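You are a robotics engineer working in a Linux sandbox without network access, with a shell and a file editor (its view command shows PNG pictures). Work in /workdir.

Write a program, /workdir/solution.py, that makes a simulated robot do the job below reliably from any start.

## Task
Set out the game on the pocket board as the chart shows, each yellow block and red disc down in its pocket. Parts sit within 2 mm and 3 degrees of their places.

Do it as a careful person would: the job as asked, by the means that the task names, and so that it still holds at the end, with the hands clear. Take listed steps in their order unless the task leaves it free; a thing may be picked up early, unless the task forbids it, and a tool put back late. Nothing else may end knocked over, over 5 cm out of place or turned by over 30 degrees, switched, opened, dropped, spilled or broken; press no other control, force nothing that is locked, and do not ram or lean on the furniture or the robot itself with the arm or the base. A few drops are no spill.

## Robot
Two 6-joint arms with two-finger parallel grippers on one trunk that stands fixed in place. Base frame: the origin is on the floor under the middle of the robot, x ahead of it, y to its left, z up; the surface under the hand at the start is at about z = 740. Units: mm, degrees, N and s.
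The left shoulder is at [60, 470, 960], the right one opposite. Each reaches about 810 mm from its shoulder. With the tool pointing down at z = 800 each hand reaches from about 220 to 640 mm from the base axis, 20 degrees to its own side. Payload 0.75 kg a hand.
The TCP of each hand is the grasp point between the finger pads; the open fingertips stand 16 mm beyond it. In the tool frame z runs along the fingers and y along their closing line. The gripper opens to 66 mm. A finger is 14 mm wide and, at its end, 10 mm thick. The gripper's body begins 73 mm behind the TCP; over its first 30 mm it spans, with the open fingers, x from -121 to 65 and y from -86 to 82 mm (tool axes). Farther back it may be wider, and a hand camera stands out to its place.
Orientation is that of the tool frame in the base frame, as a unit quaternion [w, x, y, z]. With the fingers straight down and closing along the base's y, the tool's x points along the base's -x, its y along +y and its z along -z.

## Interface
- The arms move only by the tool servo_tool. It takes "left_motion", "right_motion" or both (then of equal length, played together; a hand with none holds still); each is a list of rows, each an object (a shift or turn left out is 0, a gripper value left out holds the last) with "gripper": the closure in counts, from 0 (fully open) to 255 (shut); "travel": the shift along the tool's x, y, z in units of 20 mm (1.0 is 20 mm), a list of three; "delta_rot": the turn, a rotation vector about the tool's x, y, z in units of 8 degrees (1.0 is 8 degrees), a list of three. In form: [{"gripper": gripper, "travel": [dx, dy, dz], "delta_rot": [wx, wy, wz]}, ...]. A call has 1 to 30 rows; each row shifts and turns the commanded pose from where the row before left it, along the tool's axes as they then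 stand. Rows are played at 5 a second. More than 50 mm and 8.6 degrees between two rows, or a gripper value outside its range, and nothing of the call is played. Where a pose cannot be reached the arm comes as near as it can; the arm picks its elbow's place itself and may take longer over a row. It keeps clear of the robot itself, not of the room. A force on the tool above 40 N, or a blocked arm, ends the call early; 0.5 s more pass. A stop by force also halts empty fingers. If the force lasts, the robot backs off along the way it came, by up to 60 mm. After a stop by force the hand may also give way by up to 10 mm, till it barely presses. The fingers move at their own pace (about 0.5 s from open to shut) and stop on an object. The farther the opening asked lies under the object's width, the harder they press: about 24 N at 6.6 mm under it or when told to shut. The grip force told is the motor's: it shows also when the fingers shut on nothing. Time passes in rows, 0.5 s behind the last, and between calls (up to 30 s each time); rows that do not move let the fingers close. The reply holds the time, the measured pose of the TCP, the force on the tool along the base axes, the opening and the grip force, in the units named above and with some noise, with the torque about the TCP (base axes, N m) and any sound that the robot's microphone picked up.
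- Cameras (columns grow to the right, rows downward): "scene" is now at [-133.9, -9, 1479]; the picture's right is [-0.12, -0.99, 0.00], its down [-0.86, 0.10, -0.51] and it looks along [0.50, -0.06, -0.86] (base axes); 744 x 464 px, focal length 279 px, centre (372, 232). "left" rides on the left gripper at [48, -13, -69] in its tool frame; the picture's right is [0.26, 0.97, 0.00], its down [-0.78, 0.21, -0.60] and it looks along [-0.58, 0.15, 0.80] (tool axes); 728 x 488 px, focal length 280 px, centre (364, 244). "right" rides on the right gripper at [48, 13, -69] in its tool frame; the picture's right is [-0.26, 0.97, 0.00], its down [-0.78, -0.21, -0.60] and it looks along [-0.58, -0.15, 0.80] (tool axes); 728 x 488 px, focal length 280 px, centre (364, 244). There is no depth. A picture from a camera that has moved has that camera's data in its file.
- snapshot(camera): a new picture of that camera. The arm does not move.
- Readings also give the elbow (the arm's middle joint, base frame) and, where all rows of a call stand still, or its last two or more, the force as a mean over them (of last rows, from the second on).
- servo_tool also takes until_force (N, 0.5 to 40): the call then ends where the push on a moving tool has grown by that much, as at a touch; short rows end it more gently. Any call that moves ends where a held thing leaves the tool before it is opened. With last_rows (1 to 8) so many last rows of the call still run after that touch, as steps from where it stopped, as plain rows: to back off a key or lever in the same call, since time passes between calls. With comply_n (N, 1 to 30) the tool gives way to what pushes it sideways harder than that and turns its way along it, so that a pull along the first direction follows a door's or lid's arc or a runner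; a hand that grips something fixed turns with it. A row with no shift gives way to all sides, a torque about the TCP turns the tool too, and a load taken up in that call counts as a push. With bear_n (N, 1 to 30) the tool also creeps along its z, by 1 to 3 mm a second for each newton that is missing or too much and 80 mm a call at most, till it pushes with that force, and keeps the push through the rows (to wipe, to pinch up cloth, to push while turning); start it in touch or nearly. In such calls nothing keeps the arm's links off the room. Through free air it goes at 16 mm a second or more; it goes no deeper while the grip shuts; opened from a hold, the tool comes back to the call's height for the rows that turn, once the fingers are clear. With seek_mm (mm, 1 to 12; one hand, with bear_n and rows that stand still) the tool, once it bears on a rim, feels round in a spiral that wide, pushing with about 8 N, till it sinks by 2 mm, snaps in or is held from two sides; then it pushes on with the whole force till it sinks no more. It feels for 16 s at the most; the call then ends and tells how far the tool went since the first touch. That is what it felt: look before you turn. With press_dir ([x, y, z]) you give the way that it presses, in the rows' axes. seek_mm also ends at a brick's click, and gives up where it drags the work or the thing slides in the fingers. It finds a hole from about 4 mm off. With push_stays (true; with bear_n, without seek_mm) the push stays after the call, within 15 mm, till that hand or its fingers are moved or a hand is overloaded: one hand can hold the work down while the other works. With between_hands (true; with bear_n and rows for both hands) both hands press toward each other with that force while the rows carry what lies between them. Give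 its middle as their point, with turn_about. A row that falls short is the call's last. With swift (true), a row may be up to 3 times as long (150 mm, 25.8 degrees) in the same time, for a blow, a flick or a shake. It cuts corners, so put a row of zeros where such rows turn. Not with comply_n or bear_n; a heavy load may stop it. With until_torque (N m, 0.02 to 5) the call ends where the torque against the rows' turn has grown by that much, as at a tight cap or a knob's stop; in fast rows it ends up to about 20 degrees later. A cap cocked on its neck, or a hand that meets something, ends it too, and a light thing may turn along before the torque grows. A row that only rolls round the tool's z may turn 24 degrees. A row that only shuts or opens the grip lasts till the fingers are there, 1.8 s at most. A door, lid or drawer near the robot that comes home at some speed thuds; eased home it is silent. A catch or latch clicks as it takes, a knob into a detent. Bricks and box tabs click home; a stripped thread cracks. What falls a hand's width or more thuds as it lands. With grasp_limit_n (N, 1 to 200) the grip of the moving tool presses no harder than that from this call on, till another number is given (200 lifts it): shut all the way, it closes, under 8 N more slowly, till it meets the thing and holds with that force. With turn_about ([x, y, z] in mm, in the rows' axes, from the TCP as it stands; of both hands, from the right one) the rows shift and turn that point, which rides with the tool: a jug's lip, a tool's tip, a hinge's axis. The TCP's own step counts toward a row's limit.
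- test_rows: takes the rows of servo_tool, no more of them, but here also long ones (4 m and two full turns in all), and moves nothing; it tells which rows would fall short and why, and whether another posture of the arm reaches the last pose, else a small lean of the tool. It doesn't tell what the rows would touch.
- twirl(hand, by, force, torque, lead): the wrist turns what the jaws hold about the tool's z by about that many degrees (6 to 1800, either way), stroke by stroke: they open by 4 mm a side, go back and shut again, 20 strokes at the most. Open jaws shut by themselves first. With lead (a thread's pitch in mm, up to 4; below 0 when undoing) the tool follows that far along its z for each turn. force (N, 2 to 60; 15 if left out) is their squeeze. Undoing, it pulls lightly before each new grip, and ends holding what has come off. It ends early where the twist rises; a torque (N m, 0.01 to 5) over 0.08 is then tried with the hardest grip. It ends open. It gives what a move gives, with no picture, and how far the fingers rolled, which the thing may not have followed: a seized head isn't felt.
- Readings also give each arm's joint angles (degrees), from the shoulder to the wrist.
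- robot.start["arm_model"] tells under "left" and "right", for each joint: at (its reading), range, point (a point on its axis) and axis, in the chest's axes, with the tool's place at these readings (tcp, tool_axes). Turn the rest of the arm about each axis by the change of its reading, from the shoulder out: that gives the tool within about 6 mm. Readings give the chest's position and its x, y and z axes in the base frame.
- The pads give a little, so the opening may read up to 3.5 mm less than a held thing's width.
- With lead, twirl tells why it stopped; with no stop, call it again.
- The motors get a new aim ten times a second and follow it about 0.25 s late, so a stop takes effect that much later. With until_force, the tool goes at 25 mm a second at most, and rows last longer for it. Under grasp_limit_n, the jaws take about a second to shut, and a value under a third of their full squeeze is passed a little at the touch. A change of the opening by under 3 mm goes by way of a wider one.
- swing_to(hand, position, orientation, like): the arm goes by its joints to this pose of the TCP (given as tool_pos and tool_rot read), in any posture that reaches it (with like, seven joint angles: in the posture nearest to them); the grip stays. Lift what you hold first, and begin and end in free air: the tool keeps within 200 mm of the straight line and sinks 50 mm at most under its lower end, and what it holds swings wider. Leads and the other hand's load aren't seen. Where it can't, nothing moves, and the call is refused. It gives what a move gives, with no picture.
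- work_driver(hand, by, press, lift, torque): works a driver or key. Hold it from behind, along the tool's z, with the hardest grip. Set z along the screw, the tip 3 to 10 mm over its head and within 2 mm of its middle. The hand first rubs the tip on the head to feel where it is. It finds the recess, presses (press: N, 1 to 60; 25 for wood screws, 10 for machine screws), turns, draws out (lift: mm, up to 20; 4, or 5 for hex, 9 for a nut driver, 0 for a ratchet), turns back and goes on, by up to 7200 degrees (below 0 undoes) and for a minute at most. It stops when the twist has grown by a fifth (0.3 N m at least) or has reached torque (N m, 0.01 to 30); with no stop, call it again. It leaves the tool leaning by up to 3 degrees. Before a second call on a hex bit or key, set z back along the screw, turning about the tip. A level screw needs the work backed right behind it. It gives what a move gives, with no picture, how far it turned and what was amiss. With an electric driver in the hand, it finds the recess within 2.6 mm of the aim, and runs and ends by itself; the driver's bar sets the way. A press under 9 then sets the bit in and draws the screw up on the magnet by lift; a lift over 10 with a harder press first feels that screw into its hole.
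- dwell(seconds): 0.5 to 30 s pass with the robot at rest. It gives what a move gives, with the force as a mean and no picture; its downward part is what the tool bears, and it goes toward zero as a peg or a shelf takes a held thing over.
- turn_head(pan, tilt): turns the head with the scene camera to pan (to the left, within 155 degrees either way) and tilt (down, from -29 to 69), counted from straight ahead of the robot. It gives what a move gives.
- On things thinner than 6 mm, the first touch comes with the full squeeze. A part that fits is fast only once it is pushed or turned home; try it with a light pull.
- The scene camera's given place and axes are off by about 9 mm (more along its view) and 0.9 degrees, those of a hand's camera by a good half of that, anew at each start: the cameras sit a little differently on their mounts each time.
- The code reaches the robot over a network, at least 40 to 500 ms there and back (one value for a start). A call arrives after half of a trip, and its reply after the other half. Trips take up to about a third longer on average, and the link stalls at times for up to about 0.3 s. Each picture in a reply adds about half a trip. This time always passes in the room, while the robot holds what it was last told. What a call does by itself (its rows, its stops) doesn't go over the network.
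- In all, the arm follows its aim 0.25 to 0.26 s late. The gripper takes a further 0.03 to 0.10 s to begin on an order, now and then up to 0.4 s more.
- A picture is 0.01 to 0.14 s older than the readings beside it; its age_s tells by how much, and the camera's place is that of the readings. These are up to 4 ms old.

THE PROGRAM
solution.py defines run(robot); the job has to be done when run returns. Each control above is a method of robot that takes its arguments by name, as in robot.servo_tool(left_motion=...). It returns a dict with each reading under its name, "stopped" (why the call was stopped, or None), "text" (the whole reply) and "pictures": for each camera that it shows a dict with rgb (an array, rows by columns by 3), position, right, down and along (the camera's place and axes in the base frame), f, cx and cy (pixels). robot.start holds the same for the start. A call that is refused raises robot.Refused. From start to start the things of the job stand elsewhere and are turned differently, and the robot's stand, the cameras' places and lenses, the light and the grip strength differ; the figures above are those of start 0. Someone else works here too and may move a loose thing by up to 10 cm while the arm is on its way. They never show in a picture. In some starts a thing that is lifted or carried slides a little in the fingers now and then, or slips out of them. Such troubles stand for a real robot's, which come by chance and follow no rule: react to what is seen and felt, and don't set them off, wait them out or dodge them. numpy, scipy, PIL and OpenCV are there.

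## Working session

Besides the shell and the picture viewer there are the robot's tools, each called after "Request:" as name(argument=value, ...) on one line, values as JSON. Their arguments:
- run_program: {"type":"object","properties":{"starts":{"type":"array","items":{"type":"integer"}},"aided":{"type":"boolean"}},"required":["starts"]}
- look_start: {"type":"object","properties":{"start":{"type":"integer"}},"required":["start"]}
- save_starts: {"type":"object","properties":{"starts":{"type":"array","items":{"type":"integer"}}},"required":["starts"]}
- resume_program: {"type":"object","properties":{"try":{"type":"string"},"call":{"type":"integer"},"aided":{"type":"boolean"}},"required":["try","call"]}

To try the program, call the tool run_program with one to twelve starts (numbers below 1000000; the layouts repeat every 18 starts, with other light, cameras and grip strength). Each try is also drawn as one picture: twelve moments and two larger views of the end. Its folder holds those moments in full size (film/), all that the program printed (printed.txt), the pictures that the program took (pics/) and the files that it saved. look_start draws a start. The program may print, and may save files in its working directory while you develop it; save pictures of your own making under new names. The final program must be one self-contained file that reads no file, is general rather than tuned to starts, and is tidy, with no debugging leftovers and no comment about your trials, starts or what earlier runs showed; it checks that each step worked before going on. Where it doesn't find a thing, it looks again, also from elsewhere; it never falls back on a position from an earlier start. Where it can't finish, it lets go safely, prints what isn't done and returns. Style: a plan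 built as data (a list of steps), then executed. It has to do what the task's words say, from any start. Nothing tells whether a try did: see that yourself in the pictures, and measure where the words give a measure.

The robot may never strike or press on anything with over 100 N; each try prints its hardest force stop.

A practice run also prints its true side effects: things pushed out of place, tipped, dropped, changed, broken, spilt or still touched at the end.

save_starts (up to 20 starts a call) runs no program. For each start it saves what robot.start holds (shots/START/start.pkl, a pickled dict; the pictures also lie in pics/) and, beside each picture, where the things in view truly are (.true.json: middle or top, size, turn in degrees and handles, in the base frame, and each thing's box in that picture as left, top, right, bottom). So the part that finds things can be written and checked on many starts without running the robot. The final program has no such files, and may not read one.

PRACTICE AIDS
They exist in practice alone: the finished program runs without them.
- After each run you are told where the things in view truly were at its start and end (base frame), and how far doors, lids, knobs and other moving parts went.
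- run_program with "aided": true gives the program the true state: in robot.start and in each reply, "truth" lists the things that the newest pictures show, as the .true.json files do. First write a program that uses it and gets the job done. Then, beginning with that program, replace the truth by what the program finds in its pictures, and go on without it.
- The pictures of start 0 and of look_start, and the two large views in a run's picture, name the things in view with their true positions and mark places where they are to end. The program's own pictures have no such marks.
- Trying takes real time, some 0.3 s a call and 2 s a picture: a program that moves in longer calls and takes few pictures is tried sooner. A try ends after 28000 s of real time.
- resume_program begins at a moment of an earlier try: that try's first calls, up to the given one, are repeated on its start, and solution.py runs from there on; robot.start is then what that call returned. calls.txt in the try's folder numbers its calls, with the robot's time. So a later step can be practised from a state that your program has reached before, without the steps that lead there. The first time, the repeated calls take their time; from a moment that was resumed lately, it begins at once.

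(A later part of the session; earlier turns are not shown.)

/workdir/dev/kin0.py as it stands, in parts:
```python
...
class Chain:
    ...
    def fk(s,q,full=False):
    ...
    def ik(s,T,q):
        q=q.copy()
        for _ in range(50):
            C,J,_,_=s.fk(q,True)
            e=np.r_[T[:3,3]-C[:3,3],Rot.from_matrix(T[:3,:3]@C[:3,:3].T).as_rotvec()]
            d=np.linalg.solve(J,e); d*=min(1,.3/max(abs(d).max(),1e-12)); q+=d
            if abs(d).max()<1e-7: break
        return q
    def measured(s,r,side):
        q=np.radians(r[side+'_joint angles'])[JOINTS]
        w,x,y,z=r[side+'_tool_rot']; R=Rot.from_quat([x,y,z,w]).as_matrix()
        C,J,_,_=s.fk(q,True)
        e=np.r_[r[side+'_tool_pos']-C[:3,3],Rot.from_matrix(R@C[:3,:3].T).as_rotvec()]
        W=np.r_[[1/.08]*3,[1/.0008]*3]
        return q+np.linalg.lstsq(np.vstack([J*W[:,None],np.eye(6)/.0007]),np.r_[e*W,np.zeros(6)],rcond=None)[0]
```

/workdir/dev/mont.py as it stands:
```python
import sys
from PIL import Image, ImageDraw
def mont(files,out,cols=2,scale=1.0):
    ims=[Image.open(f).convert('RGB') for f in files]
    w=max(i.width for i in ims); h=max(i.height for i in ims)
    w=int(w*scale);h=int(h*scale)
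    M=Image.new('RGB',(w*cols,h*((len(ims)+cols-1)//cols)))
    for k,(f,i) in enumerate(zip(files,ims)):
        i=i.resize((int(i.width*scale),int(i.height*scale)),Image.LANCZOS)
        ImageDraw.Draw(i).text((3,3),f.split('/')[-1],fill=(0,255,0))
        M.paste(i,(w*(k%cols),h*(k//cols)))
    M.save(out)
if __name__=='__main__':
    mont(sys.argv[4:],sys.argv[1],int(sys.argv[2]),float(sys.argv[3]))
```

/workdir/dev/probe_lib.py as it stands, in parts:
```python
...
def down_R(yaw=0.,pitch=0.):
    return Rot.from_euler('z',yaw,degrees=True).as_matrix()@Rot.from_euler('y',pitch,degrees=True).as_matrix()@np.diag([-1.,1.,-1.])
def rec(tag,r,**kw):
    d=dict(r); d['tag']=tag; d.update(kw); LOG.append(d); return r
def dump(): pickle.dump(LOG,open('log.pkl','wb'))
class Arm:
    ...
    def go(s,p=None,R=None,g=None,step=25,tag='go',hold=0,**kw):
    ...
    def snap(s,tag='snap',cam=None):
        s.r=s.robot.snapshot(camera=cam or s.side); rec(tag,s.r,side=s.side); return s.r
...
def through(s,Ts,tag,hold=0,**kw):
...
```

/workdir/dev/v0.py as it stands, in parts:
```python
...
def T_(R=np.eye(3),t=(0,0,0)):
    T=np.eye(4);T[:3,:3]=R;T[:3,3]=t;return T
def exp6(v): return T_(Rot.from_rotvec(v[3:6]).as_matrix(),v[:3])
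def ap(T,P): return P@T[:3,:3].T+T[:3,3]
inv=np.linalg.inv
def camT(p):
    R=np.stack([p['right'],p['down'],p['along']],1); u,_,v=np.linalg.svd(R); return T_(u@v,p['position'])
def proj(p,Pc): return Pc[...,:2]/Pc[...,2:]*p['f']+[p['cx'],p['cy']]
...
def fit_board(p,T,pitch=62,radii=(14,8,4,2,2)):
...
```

```bash
cd /workdir; grep -v '^cal' runs/005_start6/printed.txt | cut -c1-110 | head -90
```

```text
go left t 2.8 cmd [ 300.  400. 1050.] err [ 1.6 -2.5 -0.5] [-0.34  0.34  0.11] F [2.4, -1.6, 1.2] w 66.2 0.1 N
go right t 5.7 cmd [ 300. -400. 1050.] err [ 1.2  0.4 -0.2] [0.46 0.23 0.11] F [2.4, 0.5, 1.2] w 65.9 0.0 None
mv left t 73.0 cmd [380.  40. 830.] err [ -1.3   1.7 -10.1] [ 1.15  0.57 -0.11] F [3.7, -5.6, -1.9] w 66.2 0.2
v [ 5.08962149e-08  7.83718881e-01  5.41015362e-01  3.07118966e-04
 -1.32473392e+00 -9.09777413e-04]
rep0 left t 75.2 pos [382.1  39.2 834.3] err [ 2.1 -0.8  4.3] [-0.   -0.34  0.  ] None
rep0 left t 77.5 pos [382.4  38.2 836.2] err [ 2.4 -1.8  6.2] [-0.11 -0.57  0.  ] None
rep0 left t 79.7 pos [382.7  38.5 836.2] err [ 2.7 -1.5  6.2] [-0.23 -0.34  0.23] None
rep0 left t 82.0 pos [382.5  39.1 834.6] err [ 2.  -0.9  4.6] [-0.23 -0.34 -0.  ] None
rep0 left t 84.2 pos [383.6  38.7 835.5] err [ 2.6 -1.3  5.5] [-0.11 -0.34  0.11] None
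rep0 left t 86.4 pos [382.8  38.3 835.4] err [ 1.8 -2.2  5.4] [-0.23 -0.34  0.11] None
rep0 left t 88.6 pos [383.5  39.9 836.2] err [ 2.5 -1.1  6.2] [-0.23 -0.46  0.23] None
rep0 left t 91.0 pos [383.   39.6 835.4] err [ 3.  -0.4  5.4] [-0.   -0.34  0.11] None
dwell [382.8  39.6 835.1]
down left t 96.5 pos [382.5  38.3 827.5] err [ 2.6 -1.8  7.5] [-0.   -0.34 -0.  ] None
down left t 98.4 pos [382.3  38.5 816.2] err [ 2.5 -1.8  6.2] [-0.   -0.34 -0.  ] None
dith0 left t 104.2 pos [381.5  38.9 830.1] err [ 1.5 -1.1  0.1] [ 0.34 -0.11 -0.11] None
dith0 left t 110.0 pos [380.2  40.5 825. ] err [ 0.2  0.5 -5. ] [ 0.57  0.23 -0.23] None
dith0 left t 115.9 pos [380.5  40.5 829.3] err [-0.5  0.5 -0.7] [ 0.46  0.34 -0.  ] None
dith0 left t 121.7 pos [380.   41.1 826.4] err [-1.   0.1 -3.6] [ 0.34  0.46 -0.23] None
dith0 left t 127.7 pos [379.2  39.3 827.9] err [-0.8 -0.7 -2.1] [ 0.34  0.34 -0.11] None
lash0 left t 129.8 pos [378.8  39.4 827.5] err [-1.2 -0.6 -2.5] [ 0.34  0.34 -0.34] None
lash0 left t 132.2 pos [380.9  40.8 827.4] err [ 0.9  0.8 -2.6] [0.46 0.23 0.  ] None
lash0 left t 134.5 pos [378.5  39.  827.8] err [-1.5 -1.  -2.2] [ 0.11  0.46 -0.46] None
lash0 left t 136.8 pos [381.4  41.5 827.9] err [ 1.4  1.5 -2.1] [0.57 0.11 0.23] None
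mv left t 139.2 cmd [440. -20. 830.] err [-1.6  2.3  1.5] [ 0.63  0.14 -0.01] F [-3.7, 4.6, 1.6] w 66.2 0.0 No
v [-1.63520440e-06  7.84536332e-01  4.90494121e-01 -1.86192217e-02
 -1.27480734e+00  3.03265287e-02]
rep1 left t 141.4 pos [439.1 -22.8 836.9] err [-0.9 -2.8  6.9] [-0.33 -0.08 -0.29] None
rep1 left t 143.7 pos [439.7 -21.9 835. ] err [-0.3 -1.9  5. ] [-0.06 -0.06 -0.22] None
rep1 left t 145.9 pos [439.5 -22.6 835.8] err [-0.5 -2.6  5.8] [-0.17 -0.01 -0.23] None
rep1 left t 148.2 pos [439.7 -23.8 836.4] err [-0.8 -3.8  6.4] [-0.35 -0.22 -0.54] None
rep1 left t 150.4 pos [441.7 -22.9 836.1] err [ 0.7 -2.9  6.1] [-0.22 -0.13 -0.27] None
rep1 left t 152.6 pos [440.7 -23.3 836.6] err [-0.3 -3.8  6.6] [-0.28  0.02 -0.3 ] None
rep1 left t 154.8 pos [440.1 -20.7 835.5] err [-0.9 -1.7  5.5] [-0.22 -0.13 -0.27] None
rep1 left t 157.1 pos [440.6 -22.9 836.3] err [ 0.6 -2.9  6.3] [-0.46 -0.15 -0.4 ] None
dwell [440.4 -22.4 835. ]
down left t 162.6 pos [440.5 -22.3 825.3] err [ 0.6 -2.4  5.3] [-0.28  0.02 -0.3 ] None
down left t 164.6 pos [440.5 -22.1 816.6] err [ 0.7 -2.4  6.6] [-0.49 -0.13 -0.2 ] None
dith1 left t 170.4 pos [439.2 -19.3 825.8] err [-0.8  0.7 -4.2] [ 0.63  0.63 -0.18] None
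dith1 left t 176.2 pos [437.8 -18.5 821. ] err [-2.2  1.5 -9. ] [ 0.9   0.63 -0.26] None
dith1 left t 182.1 pos [440.1 -17.8 823.2] err [-0.9  2.2 -6.8] [0.93 0.52 0.02] None
dith1 left t 187.9 pos [440.9 -18.9 826.3] err [-0.1  0.1 -3.7] [ 0.39  0.37 -0.17] None
dith1 left t 193.8 pos [439.2 -17.3 821.3] err [-0.8  2.7 -8.7] [ 0.93  0.74 -0.16] None
lash1 left t 196.0 pos [440.5 -17.1 823. ] err [ 0.5  2.9 -7. ] [1.03 0.72 0.01] None
lash1 left t 198.4 pos [436.9 -21.2 822.3] err [-3.1 -1.2 -7.7] [ 0.61  0.5  -0.43] None
lash1 left t 200.7 pos [439.9 -17.3 823.6] err [-0.1  2.7 -6.4] [1.13 0.67 0.02] None
lash1 left t 203.0 pos [436.5 -19.9 821.3] err [-3.5  0.1 -8.7] [ 0.76  0.8  -0.45] None
go left t 204.6 cmd [440. -20. 930.] err [ -2.3   0.9 -17.4] [ 1.35  1.32 -0.25] F [0.3, 0.0, -1.3] w 66.2 0.1
go left t 209.1 cmd [ 300.  400. 1050.] err [ 2.7 -3.1 -1. ] [-0.8  -0.46 -0.34] F [2.0, 0.1, 1.6] w 66.2 0.0 
mv right t 268.8 cmd [380. -40. 830.] err [-0.5 -0.8  1.7] [ 0.   -0.34  0.  ] F [-3.2, -4.4, 0.4] w 65.9 0.0 
v [ 4.15092645e-08  7.83695052e-01  5.41195466e-01  3.16288687e-04
 -1.32489025e+00 -9.52551259e-04]
rep0 right t 271.0 pos [382.6 -39.2 835.4] err [2.6 0.8 5.4] [ 0.34 -0.23 -0.23] None
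rep0 right t 273.3 pos [383.4 -39.1 836.3] err [3.4 0.9 6.3] [ 0.46 -0.57 -0.23] None
rep0 right t 275.5 pos [382.8 -40.  835. ] err [ 2.8 -0.   5. ] [ 0.23 -0.46 -0.23] None
rep0 right t 277.8 pos [383.3 -39.4 835.1] err [2.8 0.6 5.1] [ 0.23 -0.11 -0.34] None
rep0 right t 280.0 pos [384.2 -39.5 837. ] err [3.2 0.5 7. ] [ 0.34 -0.46 -0.34] None
rep0 right t 282.2 pos [383.5 -39.5 835.8] err [2.5 0.  5.8] [ 0.23 -0.46 -0.34] None
rep0 right t 284.4 pos [384.4 -38.4 836.3] err [3.4 0.6 6.3] [ 0.34 -0.46 -0.34] None
rep0 right t 286.8 pos [382.8 -39.6 835.1] err [2.8 0.4 5.1] [ 0.23 -0.34 -0.11] None
dwell [382.6 -39.8 834.1]
down right t 292.2 pos [383.  -38.6 826.6] err [3.1 1.5 6.6] [ 0.23 -0.34 -0.11] None
down right t 294.2 pos [382.9 -38.5 816.7] err [3.1 1.8 6.7] [ 0.34 -0.34  0.  ] None
dith0 right t 300.0 pos [380.1 -40.5 826.9] err [ 0.1 -0.5 -3.1] [-0.34  0.34  0.11] None
dith0 right t 305.8 pos [378.5 -40.9 825.7] err [-1.5 -0.9 -4.3] [-0.34  0.57  0.11] None
dith0 right t 311.7 pos [381.8 -41.1 825.9] err [ 0.8 -1.1 -4.1] [-0.34  0.34 -0.11] None
dith0 right t 317.5 pos [380.7 -40.8 823.6] err [-0.3 -1.8 -6.4] [-0.57  0.69 -0.11] None
dith0 right t 323.5 pos [379.8 -41.6 828.2] err [-0.2 -1.6 -1.8] [-0.34  0.57  0.11] None
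lash0 right t 325.6 pos [379.  -38.7 828.6] err [-1.   1.3 -1.4] [0.23 0.46 0.23] None
lash0 right t 328.0 pos [382.5 -42.2 828.6] err [ 2.5 -2.2 -1.4] [-0.34  0.11 -0.46] None
lash0 right t 330.3 pos [379.3 -40.1 828.7] err [-0.7 -0.1 -1.3] [-0.11  0.57  0.34] None
lash0 right t 332.7 pos [382.1 -41.9 828.8] err [ 2.1 -1.9 -1.2] [-0.23  0.46 -0.11] None
mv right t 335.0 cmd [440.  20. 830.] err [-2.4 -2.   0.6] [-0.7   0.38 -0.23] F [-2.9, -4.4, 0.7] w 65.9 0.0 
v [-2.18779718e-06  7.84345378e-01  4.90858550e-01 -1.84995902e-02
 -1.27498052e+00  3.01214618e-02]
rep1 right t 337.2 pos [440.   22.3 836.4] err [0.  2.3 6.4] [0.46 0.11 0.44] None
rep1 right t 339.5 pos [439.4  22.5 837.1] err [-0.6  2.5  7.1] [0.42 0.21 0.45] None
rep1 right t 341.7 pos [439.7  21.7 835.8] err [-0.3  1.7  5.8] [0.21 0.26 0.06] None
rep1 right t 344.1 pos [440.2  22.3 835.6] err [-0.3  2.3  5.6] [0.21 0.11 0.41] None
rep1 right t 346.3 pos [440.1  22.7 833.5] err [-0.9  2.7  3.5] [0.3  0.15 0.53] None
rep1 right t 348.5 pos [440.7  23.9 836.4] err [-0.3  3.4  6.4] [0.32 0.19 0.28] None
rep1 right t 350.7 pos [440.2  22.7 833.9] err [-0.8  1.7  3.9] [0.28 0.29 0.29] None
rep1 right t 353.0 pos [439.3  23.3 834.7] err [-0.7  3.3  4.7] [ 0.43 -0.04  0.31] None
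dwell [439.2  22.4 833.6]
down right t 358.5 pos [439.5  22.7 825.7] err [-0.4  2.8  5.7] [0.28 0.02 0.3 ] None
down right t 360.5 pos [440.1  22.9 815. ] err [0.3 3.2 5. ] [0.28 0.02 0.3 ] None
dith1 right t 366.3 pos [439.6  18.6 823.3] err [-0.4 -1.4 -6.7] [-0.51  0.96  0.08] None
dith1 right t 372.1 pos [439.5  18.3 823. ] err [-0.5 -1.7 -7. ] [-0.51  0.96  0.08] None
dith1 right t 378.0 pos [439.   18.  821.4] err [-2.  -2.  -8.6] [-0.78  0.96  0.16] None
```

```bash
cd /workdir/dev; cat >> v0.py <<'E'
def coarse_board(p,T,yaws=range(-8,9,2),span=50):
    g=np.arange(-92-span,93+span,2.); best=(-1,)
    gray=cv2.GaussianBlur(p['rgb'].astype('f4').mean(2),(0,0),1)
    H,W=gray.shape; yy,xx=np.mgrid[:H,:W]
    free=((yy<190)|((abs(xx-364)<70)&(yy<400))).astype('f4')
    t=np.arange(-92,93,2.); U,V=np.meshgrid(t,t,indexing='ij'); t=np.where((np.round(U/62)+np.round(V/62))%2==0,-1,1).astype('f4')
    X,Y=np.meshgrid(g,g,indexing='ij')
    for a in yaws:
        M=T@T_(Rot.from_euler('z',a,degrees=True).as_matrix())
        Pc=ap(M,np.stack([X,Y,0*X],-1)); uv=proj(p,Pc).astype('f4'); uv[Pc[...,2]<5]=-9
        o=cv2.remap(gray,uv[...,0],uv[...,1],cv2.INTER_LINEAR); m=(cv2.remap(free,uv[...,0],uv[...,1],cv2.INTER_LINEAR)>.99).astype('f4')
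        o=o*m; one=np.ones_like(t); cc=lambda a,b:cv2.matchTemplate(a,b,cv2.TM_CCORR)
        n=cc(m,one)+1; so=cc(o,one); st=cc(m,t)
        r=(cc(o,t)-so*st/n)/np.sqrt(np.maximum(cc(o*o,one)-so*so/n,1)*np.maximum(n-st*st/n,1))*(n>1200)
        k=np.unravel_index(r.argmax(),r.shape)
        if r.max()>best[0]: best=(r.max(),M@T_(t=[2*k[0]-span,2*k[1]-span,0]))
    return best
E
cat > t6.py <<'E'
from v0 import *
from kin0 import *
np.set_printoptions(suppress=True,precision=2,linewidth=200)
L=pickle.load(open('/workdir/runs/005_start6/log.pkl','rb'))
B=T_(t=[431,0,750]); out=[]
for i,d in enumerate(L):
    if i==0 or not d['pictures']: continue
    side=d['side']; p=d['pictures'][side]; C=camT(p)
    sc,T=coarse_board(p,inv(C)@B)
    T,s,dd=fit_board(p,T,radii=(16,10,6,3,2,2))
    W=C@T
    print(i,side,d['tag'],round(sc,2),len(s.fun),np.median(abs(s.fun)).round(2),W[:3,3],np.degrees(Rot.from_matrix(W[:3,:3]).as_rotvec()))
    out.append(dict(side=side,tag=d['tag'],T=T,C=C,n=len(s.fun),mad=np.median(abs(s.fun)),r={k:v for k,v in L[i-1].items() if k!='pictures'},data=dd,J=s.jac))
pickle.dump((dict(L[0],pictures=None),out),open('cal6.pkl','wb'))
E
python3 t6.py
```

```text
4 left cal 0.82 339 0.12 [425.76   4.5  744.44] [ 1.96 -5.36 -2.8 ]
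6 left cal 0.88 346 0.1 [425.92  -4.33 751.43] [ 0.61 -5.06 -3.22]
8 left cal 0.63 275 0.09 [429.09 -23.08 755.36] [-0.45 -5.46 -3.59]
10 left cal 0.79 367 0.14 [423.18 -29.2  760.68] [-1.21 -4.83 -4.47]
12 left cal 0.7 323 0.12 [407.57 -21.52 760.05] [-0.49 -4.54 -5.36]
14 left cal 0.86 340 0.11 [424.48  -6.45 752.92] [ 0.49 -5.04 -3.48]
16 left cal 0.76 341 0.15 [436.16   9.94 733.4 ] [ 2.16 -4.74 -1.05]
18 left cal 0.76 329 0.1 [411.41 -15.79 757.83] [ 0.22 -5.06 -4.78]
20 left cal 0.85 251 0.1 [427.2   -0.65 748.46] [ 0.53 -5.29 -2.64]
22 left cal 0.71 315 0.1 [424.24 -32.29 759.04] [-1.18 -4.51 -4.96]
24 left cal 0.89 324 0.11 [426.24  -6.63 755.05] [-0.03 -4.82 -2.95]
26 left cal 0.68 317 0.13 [418.48 -19.56 756.66] [-0.52 -4.97 -4.26]
28 left cal 0.88 349 0.13 [432.17 -20.01 755.75] [-0.58 -5.32 -2.45]
30 left cal 0.85 229 0.12 [425.52   0.63 745.64] [ 1.26 -5.4  -2.5 ]
32 left cal 0.79 348 0.1 [422.32 -26.27 764.42] [-1.01 -4.83 -4.26]
34 left cal 0.86 360 0.11 [422.72  -8.04 755.94] [ 0.68 -5.37 -3.63]
36 left cal 0.71 314 0.13 [411.62 -16.58 758.  ] [-0.06 -5.05 -4.76]
38 left cal 0.7 357 0.11 [429.2    5.7  737.09] [ 1.69 -5.04 -1.78]
40 left cal 0.69 315 0.13 [424.32 -28.15 757.5 ] [-1.09 -4.76 -4.56]
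42 left cal 0.76 289 0.08 [432.99 -22.37 754.26] [-0.37 -5.48 -2.85]
44 left cal 0.75 360 0.13 [431.96   7.68 739.44] [ 1.72 -4.91 -1.99]
46 left cal 0.77 354 0.11 [430.94 -24.14 756.63] [-1.04 -5.41 -2.49]
49 left rep 0.66 265 0.14 [421.41 -19.45 754.51] [-0.55 -5.21 -3.73]
52 left rep 0.67 267 0.14 [421.69 -19.35 754.18] [-0.55 -5.22 -3.69]
57 left rep 0.67 264 0.11 [421.67 -19.51 754.44] [-0.55 -5.25 -3.72]
59 left rep 0.67 266 0.12 [421.3  -19.03 754.4 ] [-0.52 -5.2  -3.7 ]
61 left rep 0.67 264 0.15 [420.65 -19.18 754.24] [-0.58 -5.16 -3.75]
65 left dith 0.66 266 0.14 [420.41 -19.31 754.41] [-0.57 -5.22 -3.78]
68 left dith 0.67 266 0.13 [420.37 -19.14 754.3 ] [-0.52 -5.17 -3.75]
71 left lash 0.66 269 0.13 [420.64 -19.38 754.63] [-0.57 -5.25 -3.75]
73 left lash 0.67 264 0.12 [420.75 -19.24 754.27] [-0.55 -5.19 -3.77]
75 left lash 0.66 269 0.12 [420.72 -19.28 754.82] [-0.55 -5.24 -3.73]
77 left lash 0.66 260 0.14 [420.78 -19.28 754.46] [-0.53 -5.18 -3.77]
80 left rep 0.85 218 0.11 [420.72  -9.42 750.82] [ 0.13 -5.39 -3.64]
83 left rep 0.85 219 0.13 [420.51  -9.57 750.5 ] [ 0.12 -5.38 -3.65]
88 left rep 0.84 219 0.12 [420.48  -9.19 750.33] [ 0.12 -5.4  -3.67]
90 left rep 0.84 218 0.11 [420.25  -9.31 750.57] [ 0.15 -5.38 -3.65]
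92 left rep 0.84 221 0.14 [419.5   -9.3  750.25] [ 0.13 -5.35 -3.73]
96 left dith 0.82 238 0.12 [418.88  -9.45 750.72] [ 0.12 -5.27 -3.79]
99 left dith 0.84 225 0.13 [419.37  -9.18 750.28] [ 0.15 -5.31 -3.73]
102 left lash 0.82 233 0.11 [419.18  -9.36 750.23] [ 0.17 -5.28 -3.75]
104 left lash 0.83 235 0.12 [419.04  -9.66 750.95] [ 0.13 -5.29 -3.76]
106 left lash 0.83 234 0.13 [419.32  -9.15 750.59] [ 0.14 -5.29 -3.76]
108 left lash 0.82 239 0.13 [419.1   -9.61 750.83] [ 0.1  -5.3  -3.75]
112 right cal 0.67 292 0.14 [424.53 -10.01 763.72] [-0.78 -0.07  0.55]
114 right cal 0.85 356 0.1 [429.86  -4.51 765.77] [-0.38 -0.05  0.73]
116 right cal 0.77 318 0.12 [427.44  -7.11 765.74] [-0.58  0.1   0.73]
118 right cal 0.77 350 0.12 [430.09  -4.79 764.83] [-0.2   0.04  0.8 ]
120 right cal 0.81 337 0.1 [426.56  -8.97 764.87] [-0.62  0.05  0.7 ]
122 right cal 0.74 275 0.13 [428.87  -9.73 763.87] [-0.49 -0.08  0.74]
124 right cal 0.8 333 0.1 [430.43  -5.04 765.45] [-0.35 -0.01  0.77]
126 right cal 0.81 331 0.13 [430.3   -7.1  764.28] [-0.33 -0.12  0.77]
128 right cal 0.81 339 0.1 [427.65  -9.39 763.5 ] [-0.55 -0.09  0.71]
130 right cal 0.78 314 0.11 [428.44  -5.62 765.54] [-0.47  0.15  0.8 ]
132 right cal 0.69 275 0.12 [423.77  -9.2  764.39] [-0.76 -0.08  0.63]
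134 right cal 0.84 347 0.14 [431.69  -6.26 764.55] [-0.11 -0.11  0.73]
136 right cal 0.82 324 0.1 [424.31  -6.99 765.87] [-0.43  0.18  0.91]
138 right cal 0.8 326 0.14 [430.6   -5.61 765.09] [-0.33 -0.07  0.75]
140 right cal 0.82 308 0.14 [429.68  -7.88 764.34] [-0.37 -0.09  0.79]
142 right cal 0.74 288 0.15 [422.2   -8.69 763.73] [-0.86  0.1   0.53]
144 right cal 0.78 304 0.1 [422.56  -5.68 765.68] [-0.65  0.31  0.76]
146 right cal 0.78 325 0.13 [425.89  -6.16 766.27] [-0.46  0.21  0.86]
148 right cal 0.76 349 0.16 [426.97  -6.55 765.77] [-0.51  0.18  0.78]
150 right cal 0.79 357 0.1 [427.17  -9.34 762.72] [-0.4  -0.1   0.76]
152 right cal 0.84 358 0.14 [425.72  -7.79 765.04] [-0.54  0.18  0.76]
154 right cal 0.74 296 0.11 [421.57  -6.16 764.55] [-0.73  0.28  0.7 ]
157 right rep 0.77 274 0.14 [424.91  -6.44 765.63] [-0.48  0.19  0.87]
160 right rep 0.77 273 0.14 [424.75  -6.29 765.4 ] [-0.51  0.21  0.84]
165 right rep 0.78 273 0.12 [424.86  -6.45 765.56] [-0.52  0.21  0.84]
167 right rep 0.77 274 0.13 [424.79  -6.49 765.45] [-0.49  0.21  0.85]
169 right rep 0.76 273 0.12 [425.05  -6.22 765.45] [-0.53  0.23  0.86]
173 right dith 0.76 274 0.14 [424.96  -6.18 765.63] [-0.51  0.25  0.85]
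176 right dith 0.75 271 0.11 [425.07  -6.06 765.71] [-0.51  0.26  0.84]
179 right lash 0.76 279 0.13 [425.1   -6.29 765.46] [-0.54  0.3   0.83]
181 right lash 0.76 267 0.12 [424.97  -6.12 765.6 ] [-0.51  0.23  0.84]
183 right lash 0.76 275 0.12 [425.13  -6.24 765.48] [-0.5   0.23  0.87]
185 right lash 0.76 268 0.13 [424.79  -6.39 765.55] [-0.52  0.24  0.85]
188 right rep 0.73 197 0.17 [426.85  -9.72 764.56] [-0.74 -0.18  0.65]
191 right rep 0.74 201 0.19 [426.74  -9.7  764.57] [-0.73 -0.12  0.66]
196 right rep 0.74 200 0.17 [426.77  -9.55 764.5 ] [-0.76 -0.13  0.65]
198 right rep 0.74 200 0.16 [426.72  -9.64 764.4 ] [-0.74 -0.19  0.64]
200 right rep 0.73 203 0.17 [426.73  -9.58 764.63] [-0.73 -0.22  0.64]
204 right dith 0.72 215 0.19 [426.78  -9.25 764.65] [-0.68 -0.07  0.66]
207 right dith 0.72 212 0.2 [426.91  -9.07 764.77] [-0.72 -0.08  0.66]
210 right lash 0.73 216 0.21 [426.81  -9.13 764.7 ] [-0.72 -0.06  0.64]
212 right lash 0.72 221 0.2 [426.96  -9.28 764.72] [-0.72 -0.05  0.64]
214 right lash 0.72 217 0.2 [426.8   -9.29 764.71] [-0.69 -0.06  0.65]
216 right lash 0.72 216 0.18 [426.69  -9.32 764.7 ] [-0.73 -0.07  0.66]
```

```bash
cd /workdir/dev; cat > t7.py <<'E'
from v0 import *
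from kin0 import *
np.set_printoptions(suppress=True,precision=2,linewidth=200)
S,obs=pickle.load(open('cal6.pkl','rb'))
ch={s:Chain(S,s) for s in('left','right')}
obs=[o for k,o in enumerate(obs) if o['tag']=='cal' or k%6==0]
for o in obs:
    c=ch[o['side']]; o['q']=c.measured(o['r'],o['side']); T,J,A,P=c.fk(o['q'],True); o['X']=inv(T)@o['C']
    pts=[(P[1]+P[2])/2,(P[2]+P[4])/2,P[4]*.5+T[:3,3]*.5]; ms=[.8,.9,1.0]; first=[1,2,5]
    o['g']=np.array([sum(m*9.81*np.dot(np.cross(p-P[j],[0,0,-1]),A[j])/1000 for p,m,f in zip(pts,ms,first) if j<=f) for j in range(6)])
for s in ch:
    X=[o['X'] for o in obs if o['side']==s]; print(s,np.mean(X,0).round(4).tolist(),np.std([x[:3,3] for x in X],0))
def fn(x,mode,raw=False):
    B=T_(Rot.from_euler('z',x[3],degrees=True).as_matrix(),x[:3]+[431,0,750]); out=[]
    for o in obs:
        y=x[5:35] if o['side']=='left' else x[35:65]
        q=o['q']+np.radians(y[:6]+mode[0]*y[12:18]*o['g']+mode[1]*y[18:24]*(o['q']-ch[o['side']].at))
        Cm=exp6(mode[2]*y[24:30]*[1,1,1,.01745,.01745,.01745])
        sh=T_(t=[60,470 if o['side']=='left' else -470,960])
        C=sh@Cm@inv(sh)@ch[o['side']].fk(q)@o['X']@exp6(y[6:12]*[1,1,1,.01745,.01745,.01745])
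        T=o['T'].copy(); T[:3,3]*=1+x[4]/100
        E=inv(B)@C@T
        out.append(np.r_[E[:3,3],np.degrees(Rot.from_matrix(E[:3,:3]).as_rotvec())*4])
    if raw: return np.array(out)
    pr=np.r_[[1e-3]*4,.3,np.tile(np.r_[[1/3]*6,[1/4]*3,[2]*3,[1]*6,[1]*6,[1/3]*3,[1]*3],2)]
    return np.r_[np.ravel(out)/.3,x*pr]
for mode in ((0,0,0),(1,0,0),(0,1,0),(0,0,1),(1,1,1)):
    s=least_squares(fn,np.zeros(65),args=(mode,)); r=fn(s.x,mode,True)
    print(mode,'rms',r.std(0)/[1,1,1,4,4,4],'board',s.x[:5])
    for y in (s.x[5:35],s.x[35:]): print('   q',y[:6],'cam',y[6:12],'g',y[12:18],'sc',y[18:24],'base',y[24:])
E
python3 t7.py
```

```text
left [[0.2573, -0.7754, -0.5766, 48.0995], [0.9663, 0.2066, 0.1534, -12.2768], [0.0001, -0.5967, 0.8025, -69.4521], [0.0, 0.0, 0.0, 1.0]] [0.42 0.34 0.27]
right [[-0.255, -0.7762, -0.5766, 48.4608], [0.9669, -0.2048, -0.1519, 12.6633], [-0.0002, -0.5963, 0.8028, -69.0607], [0.0, 0.0, 0.0, 1.0]] [0.22 0.55 0.2 ]
(0, 0, 0) rms [0.47 0.46 0.53 0.13 0.1  0.07] board [-8.56  3.21  3.69  0.86  0.17]
   q [-2.11 -0.15 -0.15  4.11  3.47  1.17] cam [ 4.01  6.5   3.72 -0.08  0.26  0.01] g [-0. -0. -0. -0. -0.  0.] sc [-0. -0. -0.  0. -0. -0.] base [ 0.  0.  0. -0.  0. -0.]
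   q [ 0.63  0.12 -0.2   0.08 -0.32  0.57] cam [ 3.56 -7.13  9.45  0.    0.18  0.09] g [0. 0. 0. 0. 0. 0.] sc [0. 0. 0. 0. 0. 0.] base [0. 0. 0. 0. 0. 0.]
(1, 0, 0) rms [0.49 0.43 0.49 0.11 0.1  0.07] board [-9.98  3.43  6.01  0.89  0.36]
   q [-2.02 -0.78  0.63  4.12  3.56  1.29] cam [ 3.87  7.03  2.79 -0.08  0.27  0.04] g [-0.    0.03 -0.12  0.13 -0.37 -0.01] sc [ 0. -0.  0. -0. -0. -0.] base [ 0.  0. -0. -0.  0.  0.]
   q [ 0.76 -0.6   0.7   0.07 -0.24  0.66] cam [ 3.64 -6.54  8.36  0.04  0.16  0.09] g [ 0.    0.05 -0.18 -0.14 -0.21 -0.  ] sc [0. 0. 0. 0. 0. 0.] base [0. 0. 0. 0. 0. 0.]
(0, 1, 0) rms [0.52 0.41 0.5  0.11 0.1  0.07] board [-9.91  3.29  4.45  0.88  0.82]
   q [-2.04 -0.73  0.19  4.12  3.67  1.29] cam [ 3.91  6.16  3.61 -0.1   0.27  0.03] g [-0. -0.  0.  0. -0. -0.] sc [ 0.33  0.41  0.24 -0.15  0.19  0.02] base [ 0. -0. -0.  0. -0. -0.]
   q [ 0.75 -0.49  0.14  0.06 -0.17  0.7 ] cam [ 3.63 -7.41  9.19  0.03  0.16  0.11] g [0. 0. 0. 0. 0. 0.] sc [0.39 0.55 0.31 0.14 0.23 0.07] base [0. 0. 0. 0. 0. 0.]
(0, 0, 1) rms [0.25 0.27 0.23 0.08 0.06 0.05] board [-9.23  3.53  2.91  0.8   0.08]
   q [-1.85 -0.55 -0.11  3.7   3.49  1.27] cam [ 3.55  5.72  4.44 -0.24  0.41  0.21] g [ 0.  0. -0. -0. -0.  0.] sc [-0.  0.  0.  0. -0.  0.] base [ 0.15  0.9  -0.22 -0.18  0.79  0.21]
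   q [ 0.66  0.45 -0.32  0.09 -0.39  0.72] cam [ 3.83 -7.31  9.79  0.03  0.14  0.08] g [-0.  0. -0.  0.  0. -0.] sc [-0. -0. -0.  0. -0.  0.] base [-0.15 -0.9   0.22  0.13 -0.13  0.07]
(1, 1, 1) rms [0.23 0.24 0.2  0.07 0.06 0.04] board [-9.71  3.4   3.43  0.8   0.36]
   q [-1.83 -0.86  0.26  3.7   3.54  1.34] cam [ 3.58  5.99  3.8  -0.22  0.4   0.22] g [-0.    0.02 -0.05  0.58 -0.31 -0.  ] sc [ 0.03  0.12  0.11  0.5  -0.01  0.03] base [ 0.15  0.54 -0.51 -0.23  0.73  0.2 ]
   q [ 0.67  0.03  0.58  0.09 -0.37  0.76] cam [ 3.78 -7.34  9.35  0.03  0.15  0.09] g [-0.    0.01 -0.16  0.11  0.21 -0.  ] sc [0.08 0.17 0.09 0.19 0.21 0.06] base [-0.15 -0.54  0.51  0.07 -0.08  0.07]
```

```bash
cd /workdir; cat dev/probe_lib.py dev/kin0.py > solution.py; cat >> solution.py <<'E'
def run(robot):
    rec('start',robot.start)
    arms={s:Arm(robot,s) for s in('left','right')}
    for side,a in arms.items():
        sg=1 if side=='left' else -1
        a.go([380,300*sg,1100],down_R(0))
        a.go([480,250 if sg>0 else -100,1280],down_R(0,-80))
        for g in (0,70,140,200,255):
            a.go(g=g,tag='fing',hold=2); a.snap('fing')
        a.go([300,400*sg,1100],down_R(0),g=0)
    a=arms['right']; side='right'
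    c=Chain(robot.start,side)
    a.go([400,-60,900],down_R(40,-10)); a.go([400,-60,830],down_R(40,-10))
    q0=c.ik(T_(a.R,a.p),c.measured(a.r,side))
    q=q0.copy()
    for j,step in ((0,.05),(1,.12),(2,.12),(4,.12)):
        for sgn,n in ((1,8),(-1,18),(1,14)):
            for i in range(n):
                q[j]+=np.radians(step*sgn); a.through([c.fk(q)],'j%d'%j)
    for i in range(10): a.through([c.fk(q)],'still')
    for i in range(4): a.r=robot.dwell(seconds=2); rec('dwell',a.r,cmd_p=a.p,cmd_R=a.R,side=side)
    dump()
E
```

```text
(no output)
```

Request:
run_program(starts=[6,5,10])

```text
start 6: the program ran to its end; ended at 184 s after 202 calls; force stops 0; side effects: none; picture: runs/006_start6/film.png
truly, at the start (base frame, mm): glued block middle [327.0, -206.0, 759.0], turned -131.0 degrees; thick disc middle [458.0, -189.0, 746.0], turned -171.0 degrees; glued block middle [586.0, -98.0, 759.0], turned 13.0 degrees; glued block middle [555.0, 320.0, 759.0], turned 22.0 degrees; thick disc middle [558.0, -10.0, 746.0], turned -135.0 degrees; thick disc middle [452.0, 260.0, 746.0], turned -178.0 degrees; thick disc middle [379.0, 143.0, 746.0], turned 38.0 degrees; glued block middle [499.0, 158.0, 759.0], turned 40.0 degrees; glued block middle [610.0, 208.0, 759.0], turned 170.0 degrees; yellow lead middle [371.0, 465.0, 743.0]; yellow plug middle [481.0, 435.0, 746.0], turned -90.0 degrees
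truly, at the end (base frame, mm): glued block middle [327.0, -206.0, 759.0], turned -131.0 degrees; thick disc middle [458.0, -189.0, 746.0], turned -171.0 degrees; glued block middle [586.0, -98.0, 759.0], turned 13.0 degrees; glued block middle [555.0, 320.0, 759.0], turned 22.0 degrees; thick disc middle [558.0, -10.0, 746.0], turned -135.0 degrees; thick disc middle [452.0, 260.0, 746.0], turned -178.0 degrees; thick disc middle [379.0, 143.0, 746.0], turned 38.0 degrees; glued block middle [499.0, 158.0, 759.0], turned 40.0 degrees; glued block middle [610.0, 208.0, 759.0], turned 170.0 degrees; yellow lead middle [371.0, 465.0, 743.0]; game chart middle [763.0, -13.0, 786.0], turned -88.0 degrees; yellow plug middle [481.0, 435.0, 746.0], turned -90.0 degrees; yellow plug middle [481.0, 495.0, 746.0], turned -90.0 degrees
.2 -1. ] [-0.27  0.39  0.03] None
j4 right t 152.0 pos [397.2 -60.3 822.6] err [-0.7 -0.7 -0.9] [-0.17  0.29 -0.08] None
j4 right t 152.8 pos [397.1 -60.1 822.4] err [-1.  -0.9 -1.2] [-0.26  0.37 -0.09] None
j4 right t 153.6 pos [397.2 -60.  822.5] err [-1.2 -1.1 -1.2] [-0.33  0.33  0.01] None
j4 right t 154.4 pos [397.9 -59.4 822.9] err [-0.7 -0.8 -0.8] [-0.28  0.33  0.01] None
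j4 right t 155.2 pos [397.9 -59.3 823. ] err [-0.5 -0.4 -0.7] [-0.13  0.16 -0.09] None
j4 right t 156.0 pos [397.9 -59.3 823. ] err [-0.2 -0.1 -0.6] [-0.08  0.19 -0.08] None
j4 right t 156.8 pos [397.8 -59.3 823. ] err [-0.1  0.3 -0.5] [ 0.02  0.12 -0.08] None
j4 right t 157.6 pos [397.8 -59.3 823. ] err [ 0.2  0.6 -0.4] [ 0.11  0.04 -0.08] None
j4 right t 158.4 pos [397.8 -59.3 823. ] err [ 0.4  0.9 -0.4] [ 0.21 -0.03 -0.07] None
j4 right t 159.2 pos [396.7 -60.9 822.6] err [-0.4 -0.3 -0.7] [-0.07  0.25 -0.07] None
j4 right t 160.0 pos [396.6 -61.1 822.6] err [-0.3 -0.2 -0.6] [-0.01  0.28 -0.07] None
j4 right t 160.8 pos [396.6 -61.1 822.6] err [-0.   0.1 -0.6] [ 0.08  0.21 -0.06] None
j4 right t 161.6 pos [396.4 -61.1 822.5] err [ 0.   0.4 -0.6] [ 0.18  0.14 -0.06] None
j4 right t 162.3 pos [396.4 -61.2 822.5] err [ 0.3  0.7 -0.5] [ 0.27  0.06 -0.05] None
j4 right t 163.1 pos [396.3 -61.2 822.4] err [ 0.4  1.  -0.6] [ 0.3  -0.15 -0.21] None
j4 right t 163.9 pos [395.2 -62.8 822.2] err [-0.4 -0.3 -0.7] [-0.13  0.2  -0.11] None
j4 right t 164.7 pos [395.3 -62.8 822.2] err [-0.1  0.1 -0.7] [-0.02  0.13 -0.21] None
j4 right t 165.5 pos [395.2 -62.8 822.2] err [ 0.1  0.4 -0.6] [ 0.07  0.05 -0.21] None
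still right t 166.3 pos [395.2 -62.8 822.2] err [ 0.1  0.4 -0.6] [ 0.07  0.05 -0.21] None
still right t 167.1 pos [395.2 -62.8 822.2] err [ 0.1  0.4 -0.6] [ 0.07  0.05 -0.21] None
still right t 167.9 pos [395.2 -62.8 822.1] err [ 0.1  0.4 -0.7] [ 0.07  0.05 -0.21] None
still right t 168.7 pos [395.2 -62.8 822.1] err [ 0.1  0.4 -0.7] [ 0.07  0.05 -0.21] None
still right t 169.5 pos [395.1 -62.9 822.1] err [-0.   0.3 -0.7] [ 0.07  0.05 -0.21] None
still right t 170.3 pos [395.  -63.  822.1] err [-0.1  0.2 -0.7] [ 0.03  0.16 -0.2 ] None
still right t 171.1 pos [395.  -62.9 822.1] err [-0.1  0.3 -0.7] [ 0.03  0.16 -0.2 ] None
still right t 171.8 pos [395.  -62.9 822.1] err [-0.1  0.3 -0.7] [ 0.03  0.16 -0.2 ] None
still right t 172.6 pos [395.  -62.9 822.1] err [-0.1  0.3 -0.7] [ 0.03  0.16 -0.2 ] None
still right t 173.4 pos [395.  -62.9 822.1] err [-0.1  0.3 -0.7] [ 0.03  0.16 -0.2 ] None

start 5: the program ran to its end; ended at 226 s after 202 calls; force stops 0; side effects: none; picture: runs/006_start5/film.png
truly, at the start (base frame, mm): glued block middle [283.0, -198.0, 759.0], turned 34.0 degrees; thick disc middle [510.0, -249.0, 746.0], turned 17.0 degrees; glued block middle [525.0, -5.0, 759.0], turned 108.0 degrees; glued block middle [433.0, 135.0, 759.0], turned 30.0 degrees; thick disc middle [268.0, -269.0, 746.0], turned -173.0 degrees; thick disc middle [583.0, 180.0, 746.0], turned -80.0 degrees; thick disc middle [331.0, 124.0, 746.0], turned 31.0 degrees; glued block middle [517.0, 76.0, 759.0], turned -102.0 degrees; glued block middle [326.0, 238.0, 759.0], turned -150.0 degrees; yellow plug middle [431.0, 385.0, 746.0], turned -90.0 degrees; yellow lead middle [321.0, 415.0, 743.0]; game chart middle [703.0, -55.0, 786.0], turned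 -90.0 degrees; yellow plug middle [431.0, 445.0, 746.0], turned -90.0 degrees
truly, at the end (base frame, mm): glued block middle [283.0, -198.0, 759.0], turned 34.0 degrees; thick disc middle [510.0, -249.0, 746.0], turned 17.0 degrees; glued block middle [525.0, -5.0, 759.0], turned 108.0 degrees; glued block middle [433.0, 135.0, 759.0], turned 30.0 degrees; thick disc middle [268.0, -269.0, 746.0], turned -173.0 degrees; thick disc middle [583.0, 180.0, 746.0], turned -80.0 degrees; thick disc middle [331.0, 124.0, 746.0], turned 31.0 degrees; glued block middle [517.0, 76.0, 759.0], turned -102.0 degrees; glued block middle [326.0, 238.0, 759.0], turned -150.0 degrees; game chart middle [703.0, -55.0, 786.0], turned -90.0 degrees; yellow lead middle [321.0, 415.0, 743.0]; yellow plug middle [431.0, 385.0, 746.0], turned -90.0 degrees; yellow plug middle [431.0, 445.0, 746.0], turned -90.0 degrees
23.4] err [-0.2 -1.6 -0. ] [-0.39  0.11 -0.25] None
j4 right t 187.8 pos [398.  -60.2 823.8] err [ 0.1 -0.6  0.3] [-0.07  0.09 -0.34] None
j4 right t 188.8 pos [398.  -60.2 823.7] err [-0.1 -1.   0.1] [-0.17  0.17 -0.35] None
j4 right t 189.8 pos [398.1 -60.2 823.7] err [-0.3 -1.3  0. ] [-0.26  0.24 -0.35] None
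j4 right t 190.8 pos [398.1 -60.1 823.7] err [-0.5 -1.5 -0. ] [-0.36  0.32 -0.36] None
j4 right t 191.9 pos [398.2 -60.1 823.8] err [-0.2 -1.2  0.1] [-0.26  0.24 -0.35] None
j4 right t 192.9 pos [398.2 -60.  823.8] err [ 0.1 -0.8  0.2] [-0.17  0.17 -0.35] None
j4 right t 193.9 pos [398.3 -60.  823.8] err [ 0.4 -0.4  0.3] [-0.07  0.09 -0.34] None
j4 right t 194.9 pos [398.3 -59.9 823.7] err [ 0.7 -0.   0.3] [ 0.02  0.02 -0.34] None
j4 right t 195.9 pos [398.2 -60.  823.5] err [0.8 0.2 0.1] [ 0.12 -0.05 -0.33] None
j4 right t 196.9 pos [397.5 -61.1 823.3] err [ 0.4 -0.5 -0. ] [0.   0.03 0.03] None
j4 right t 197.9 pos [397.5 -61.2 823.3] err [ 0.6 -0.3  0.1] [-0.05  0.03  0.03] None
j4 right t 198.9 pos [397.4 -61.2 823.3] err [0.8 0.  0.1] [ 0.04 -0.05  0.03] None
j4 right t 199.8 pos [397.4 -61.3 823.3] err [1.  0.2 0.2] [ 0.14 -0.12  0.04] None
j4 right t 200.8 pos [396.3 -62.5 822.9] err [ 0.2 -0.6 -0.1] [-0.1   0.05  0.03] None
j4 right t 201.9 pos [396.3 -62.5 822.9] err [ 0.4 -0.3 -0.1] [-0.   -0.02  0.04] None
j4 right t 202.9 pos [396.3 -62.5 822.9] err [ 0.7  0.  -0. ] [0.05 0.01 0.04] None
j4 right t 203.8 pos [396.3 -62.6 822.9] err [0.9 0.3 0. ] [ 0.15 -0.06  0.05] None
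j4 right t 204.8 pos [395.4 -63.6 822.7] err [ 0.3 -0.4 -0.1] [-0.09  0.11  0.04] None
still right t 205.8 pos [395.4 -63.6 822.7] err [ 0.3 -0.4 -0.1] [-0.09  0.11  0.04] None
still right t 206.8 pos [395.4 -63.6 822.8] err [ 0.3 -0.4  0. ] [-0.09  0.11  0.04] None
still right t 207.8 pos [395.4 -63.6 822.8] err [ 0.3 -0.4  0. ] [-0.09  0.11  0.04] None
still right t 208.8 pos [395.5 -63.6 822.8] err [ 0.4 -0.4  0. ] [-0.09  0.11  0.04] None
still right t 209.8 pos [395.5 -63.6 822.8] err [ 0.4 -0.4  0. ] [-0.09  0.11  0.04] None
still right t 210.8 pos [395.5 -63.6 822.9] err [ 0.4 -0.4  0.1] [-0.09  0.11  0.04] None
still right t 211.8 pos [395.5 -63.6 822.9] err [ 0.4 -0.4  0.1] [-0.09  0.11  0.04] None
still right t 212.8 pos [395.5 -63.6 822.9] err [ 0.4 -0.4  0.1] [-0.09  0.11  0.04] None
still right t 213.8 pos [395.5 -63.6 822.9] err [ 0.4 -0.4  0.1] [-0.09  0.11  0.04] None
still right t 214.8 pos [395.6 -63.6 822.9] err [ 0.5 -0.4  0.1] [-0.09  0.11  0.04] None

start 10: the program ran to its end; ended at 184 s after 202 calls; force stops 0; side effects: none; picture: runs/006_start10/film.png
truly, at the start (base frame, mm): glued block middle [518.0, 109.0, 759.0], turned 151.0 degrees; thick disc middle [442.0, -246.0, 746.0], turned 66.0 degrees; glued block middle [520.0, -241.0, 759.0], turned 42.0 degrees; glued block middle [458.0, 186.0, 759.0], turned -2.0 degrees; thick disc middle [277.0, -234.0, 746.0], turned -130.0 degrees; thick disc middle [509.0, -51.0, 746.0], turned -149.0 degrees; thick disc middle [280.0, 129.0, 746.0], turned 158.0 degrees; glued block middle [604.0, 154.0, 759.0], turned 82.0 degrees; glued block middle [381.0, 137.0, 759.0], turned 82.0 degrees; game chart middle [710.0, -57.0, 786.0], turned -85.0 degrees;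 yellow plug middle [431.0, 385.0, 746.0], turned -90.0 degrees; yellow lead middle [321.0, 415.0, 743.0]; yellow plug middle [431.0, 445.0, 746.0], turned -90.0 degrees
truly, at the end (base frame, mm): glued block middle [518.0, 109.0, 759.0], turned 151.0 degrees; thick disc middle [442.0, -246.0, 746.0], turned 66.0 degrees; glued block middle [520.0, -241.0, 759.0], turned 42.0 degrees; glued block middle [458.0, 186.0, 759.0], turned -2.0 degrees; thick disc middle [277.0, -234.0, 746.0], turned -130.0 degrees; thick disc middle [509.0, -51.0, 746.0], turned -149.0 degrees; thick disc middle [280.0, 129.0, 746.0], turned 158.0 degrees; glued block middle [604.0, 154.0, 759.0], turned 82.0 degrees; glued block middle [381.0, 137.0, 759.0], turned 82.0 degrees; game chart middle [710.0, -57.0, 786.0], turned -85.0 degrees; yellow lead middle [321.0, 415.0, 743.0]; yellow plug middle [431.0, 385.0, 746.0], turned -90.0 degrees; yellow plug middle [431.0, 445.0, 746.0], turned -90.0 degrees
23.1] err [-0.6 -0.7 -0.3] [-0.09  0.2   0.17] None
j4 right t 152.4 pos [396.9 -60.7 823.1] err [-1.  -1.1 -0.4] [-0.18  0.28  0.17] None
j4 right t 153.3 pos [397.  -60.6 823.2] err [-1.1 -1.4 -0.4] [-0.28  0.35  0.17] None
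j4 right t 154.1 pos [397.8 -59.4 823.5] err [-0.6 -0.5 -0.2] [-0.03  0.18  0.06] None
j4 right t 154.8 pos [398.  -59.5 823.5] err [-0.6 -0.9 -0.2] [-0.09  0.15  0.06] None
j4 right t 155.6 pos [398.  -59.5 823.5] err [-0.4 -0.6 -0.2] [-0.04  0.18  0.17] None
j4 right t 156.4 pos [398.  -59.6 823.4] err [-0.1 -0.4 -0.2] [0.05 0.11 0.17] None
j4 right t 157.2 pos [397.8 -59.8 823.2] err [-0.1 -0.2 -0.3] [0.15 0.03 0.18] None
j4 right t 158.0 pos [396.6 -61.1 822.8] err [-1.  -1.2 -0.6] [-0.09  0.2   0.17] None
j4 right t 158.8 pos [396.6 -61.1 822.9] err [-0.8 -0.9 -0.5] [0.01 0.13 0.18] None
j4 right t 159.6 pos [396.6 -61.1 822.8] err [-0.5 -0.5 -0.5] [0.1  0.06 0.18] None
j4 right t 160.4 pos [396.6 -61.2 822.8] err [-0.3 -0.3 -0.4] [ 0.2  -0.02  0.19] None
j4 right t 161.2 pos [396.5 -61.2 822.7] err [-0.1  0.  -0.5] [ 0.15 -0.02  0.19] None
j4 right t 161.9 pos [395.4 -62.7 822.5] err [-1.  -1.2 -0.6] [-0.13  0.27  0.15] None
j4 right t 162.7 pos [395.4 -62.7 822.5] err [-0.7 -0.8 -0.5] [-0.04  0.19  0.15] None
j4 right t 163.5 pos [395.4 -62.8 822.5] err [-0.5 -0.6 -0.5] [0.06 0.12 0.15] None
j4 right t 164.3 pos [395.3 -62.8 822.4] err [-0.3 -0.3 -0.5] [0.15 0.05 0.16] None
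j4 right t 165.1 pos [394.4 -64.2 822.1] err [-1.  -1.3 -0.8] [-0.19  0.18  0.15] None
j4 right t 165.9 pos [394.4 -64.2 822.2] err [-0.7 -1.  -0.6] [-0.1   0.1   0.15] None
still right t 166.7 pos [394.4 -64.1 822.2] err [-0.7 -0.9 -0.6] [-0.1   0.1   0.15] None
still right t 167.5 pos [394.4 -64.1 822.2] err [-0.7 -0.9 -0.6] [-0.1   0.1   0.15] None
still right t 168.2 pos [394.5 -64.1 822.2] err [-0.6 -0.9 -0.6] [-0.1   0.1   0.15] None
still right t 169.0 pos [394.5 -64.1 822.2] err [-0.6 -0.9 -0.6] [-0.1   0.1   0.15] None
still right t 169.8 pos [394.5 -64.1 822.2] err [-0.6 -0.9 -0.6] [-0.1   0.1   0.15] None
still right t 170.6 pos [394.5 -64.  822.2] err [-0.6 -0.8 -0.6] [-0.1   0.1   0.15] None
still right t 171.4 pos [394.5 -64.  822.2] err [-0.6 -0.8 -0.6] [-0.1   0.1   0.15] None
still right t 172.2 pos [394.5 -64.  822.2] err [-0.6 -0.8 -0.6] [-0.1   0.1   0.15] None
still right t 172.9 pos [394.5 -64.  822.2] err [-0.6 -0.8 -0.6] [-0.1   0.1   0.15] None
still right t 173.8 pos [394.5 -64.  822.2] err [-0.6 -0.8 -0.6] [-0.1   0.1   0.15] None
```

```bash
cd /workdir/dev; python3 -c "import matplotlib; print(matplotlib.__version__)"; cat > plot.py <<'E'
import numpy as np,cv2
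def panel(series,w=700,h=260,title=''):
    im=np.full((h,w,3),255,'u1'); ys=np.concatenate([np.asarray(s,float) for s in series]); lo,hi=np.nanmin(ys),np.nanmax(ys)+1e-9
    cols=[(200,0,0),(0,0,220),(0,150,0),(200,120,0),(150,0,150),(0,150,150)]
    for s,c in zip(series,cols):
        p=np.stack([40+np.arange(len(s))*(w-50)/max(len(s)-1,1),h-10-(np.asarray(s)-lo)/(hi-lo)*(h-30)],1).astype('i4')
        cv2.polylines(im,[p],False,c,1,cv2.LINE_AA)
        for q in p: cv2.circle(im,tuple(q.tolist()),2,c,-1)
    cv2.putText(im,f'{hi:.2f}  {title}',(2,14),0,.45,(0,0,0)); cv2.putText(im,f'{lo:.2f}',(2,h-4),0,.45,(0,0,0)); cv2.rectangle(im,(0,0),(w-1,h-1),(180,180,180))
    return im
def grid(ps,cols,out):
    while len(ps)%cols: ps.append(np.zeros_like(ps[0]))
    cv2.imwrite(out,np.vstack([np.hstack(ps[i:i+cols]) for i in range(0,len(ps),cols)])[...,::-1])
E
cat > t8.py <<'E'
from v0 import *
from kin0 import *
from plot import *
ps=[]
for j in (0,1,2,4):
  for s in (6,5):
    L=pickle.load(open(f'/workdir/runs/006_start{s}/log.pkl','rb')); c=Chain(L[0],'right')
    D=[d for d in L if d['tag']==f'j{j}']
    q=np.array([c.measured(d,'right') for d in D]); qc=np.array([c.ik(T_(d['cmd_R'],d['cmd_p']),k) for d,k in zip(D,q)])
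    ps.append(panel([np.degrees(qc[:,j]),np.degrees(q[:,j])],title=f'joint {j} start {s}'))
grid(ps,2,'/tmp/o.png')
E
python3 t8.py; cd /workdir/runs; python3 ../dev/mont.py /tmp/h.png 3 .66 $(ls 006_start6/pics/*right.png | sed -n '2p;4p;6p') $(ls 006_start5/pics/*right.png | sed -n '2p;4p;6p') $(ls 006_start10/pics/*left.png | sed -n '2p;4p;6p')
```

```text
Traceback (most recent call last):
  File "<string>", line 1, in <module>
    import matplotlib; print(matplotlib.__version__)
    ^^^^^^^^^^^^^^^^^
ModuleNotFoundError: No module named 'matplotlib'
```

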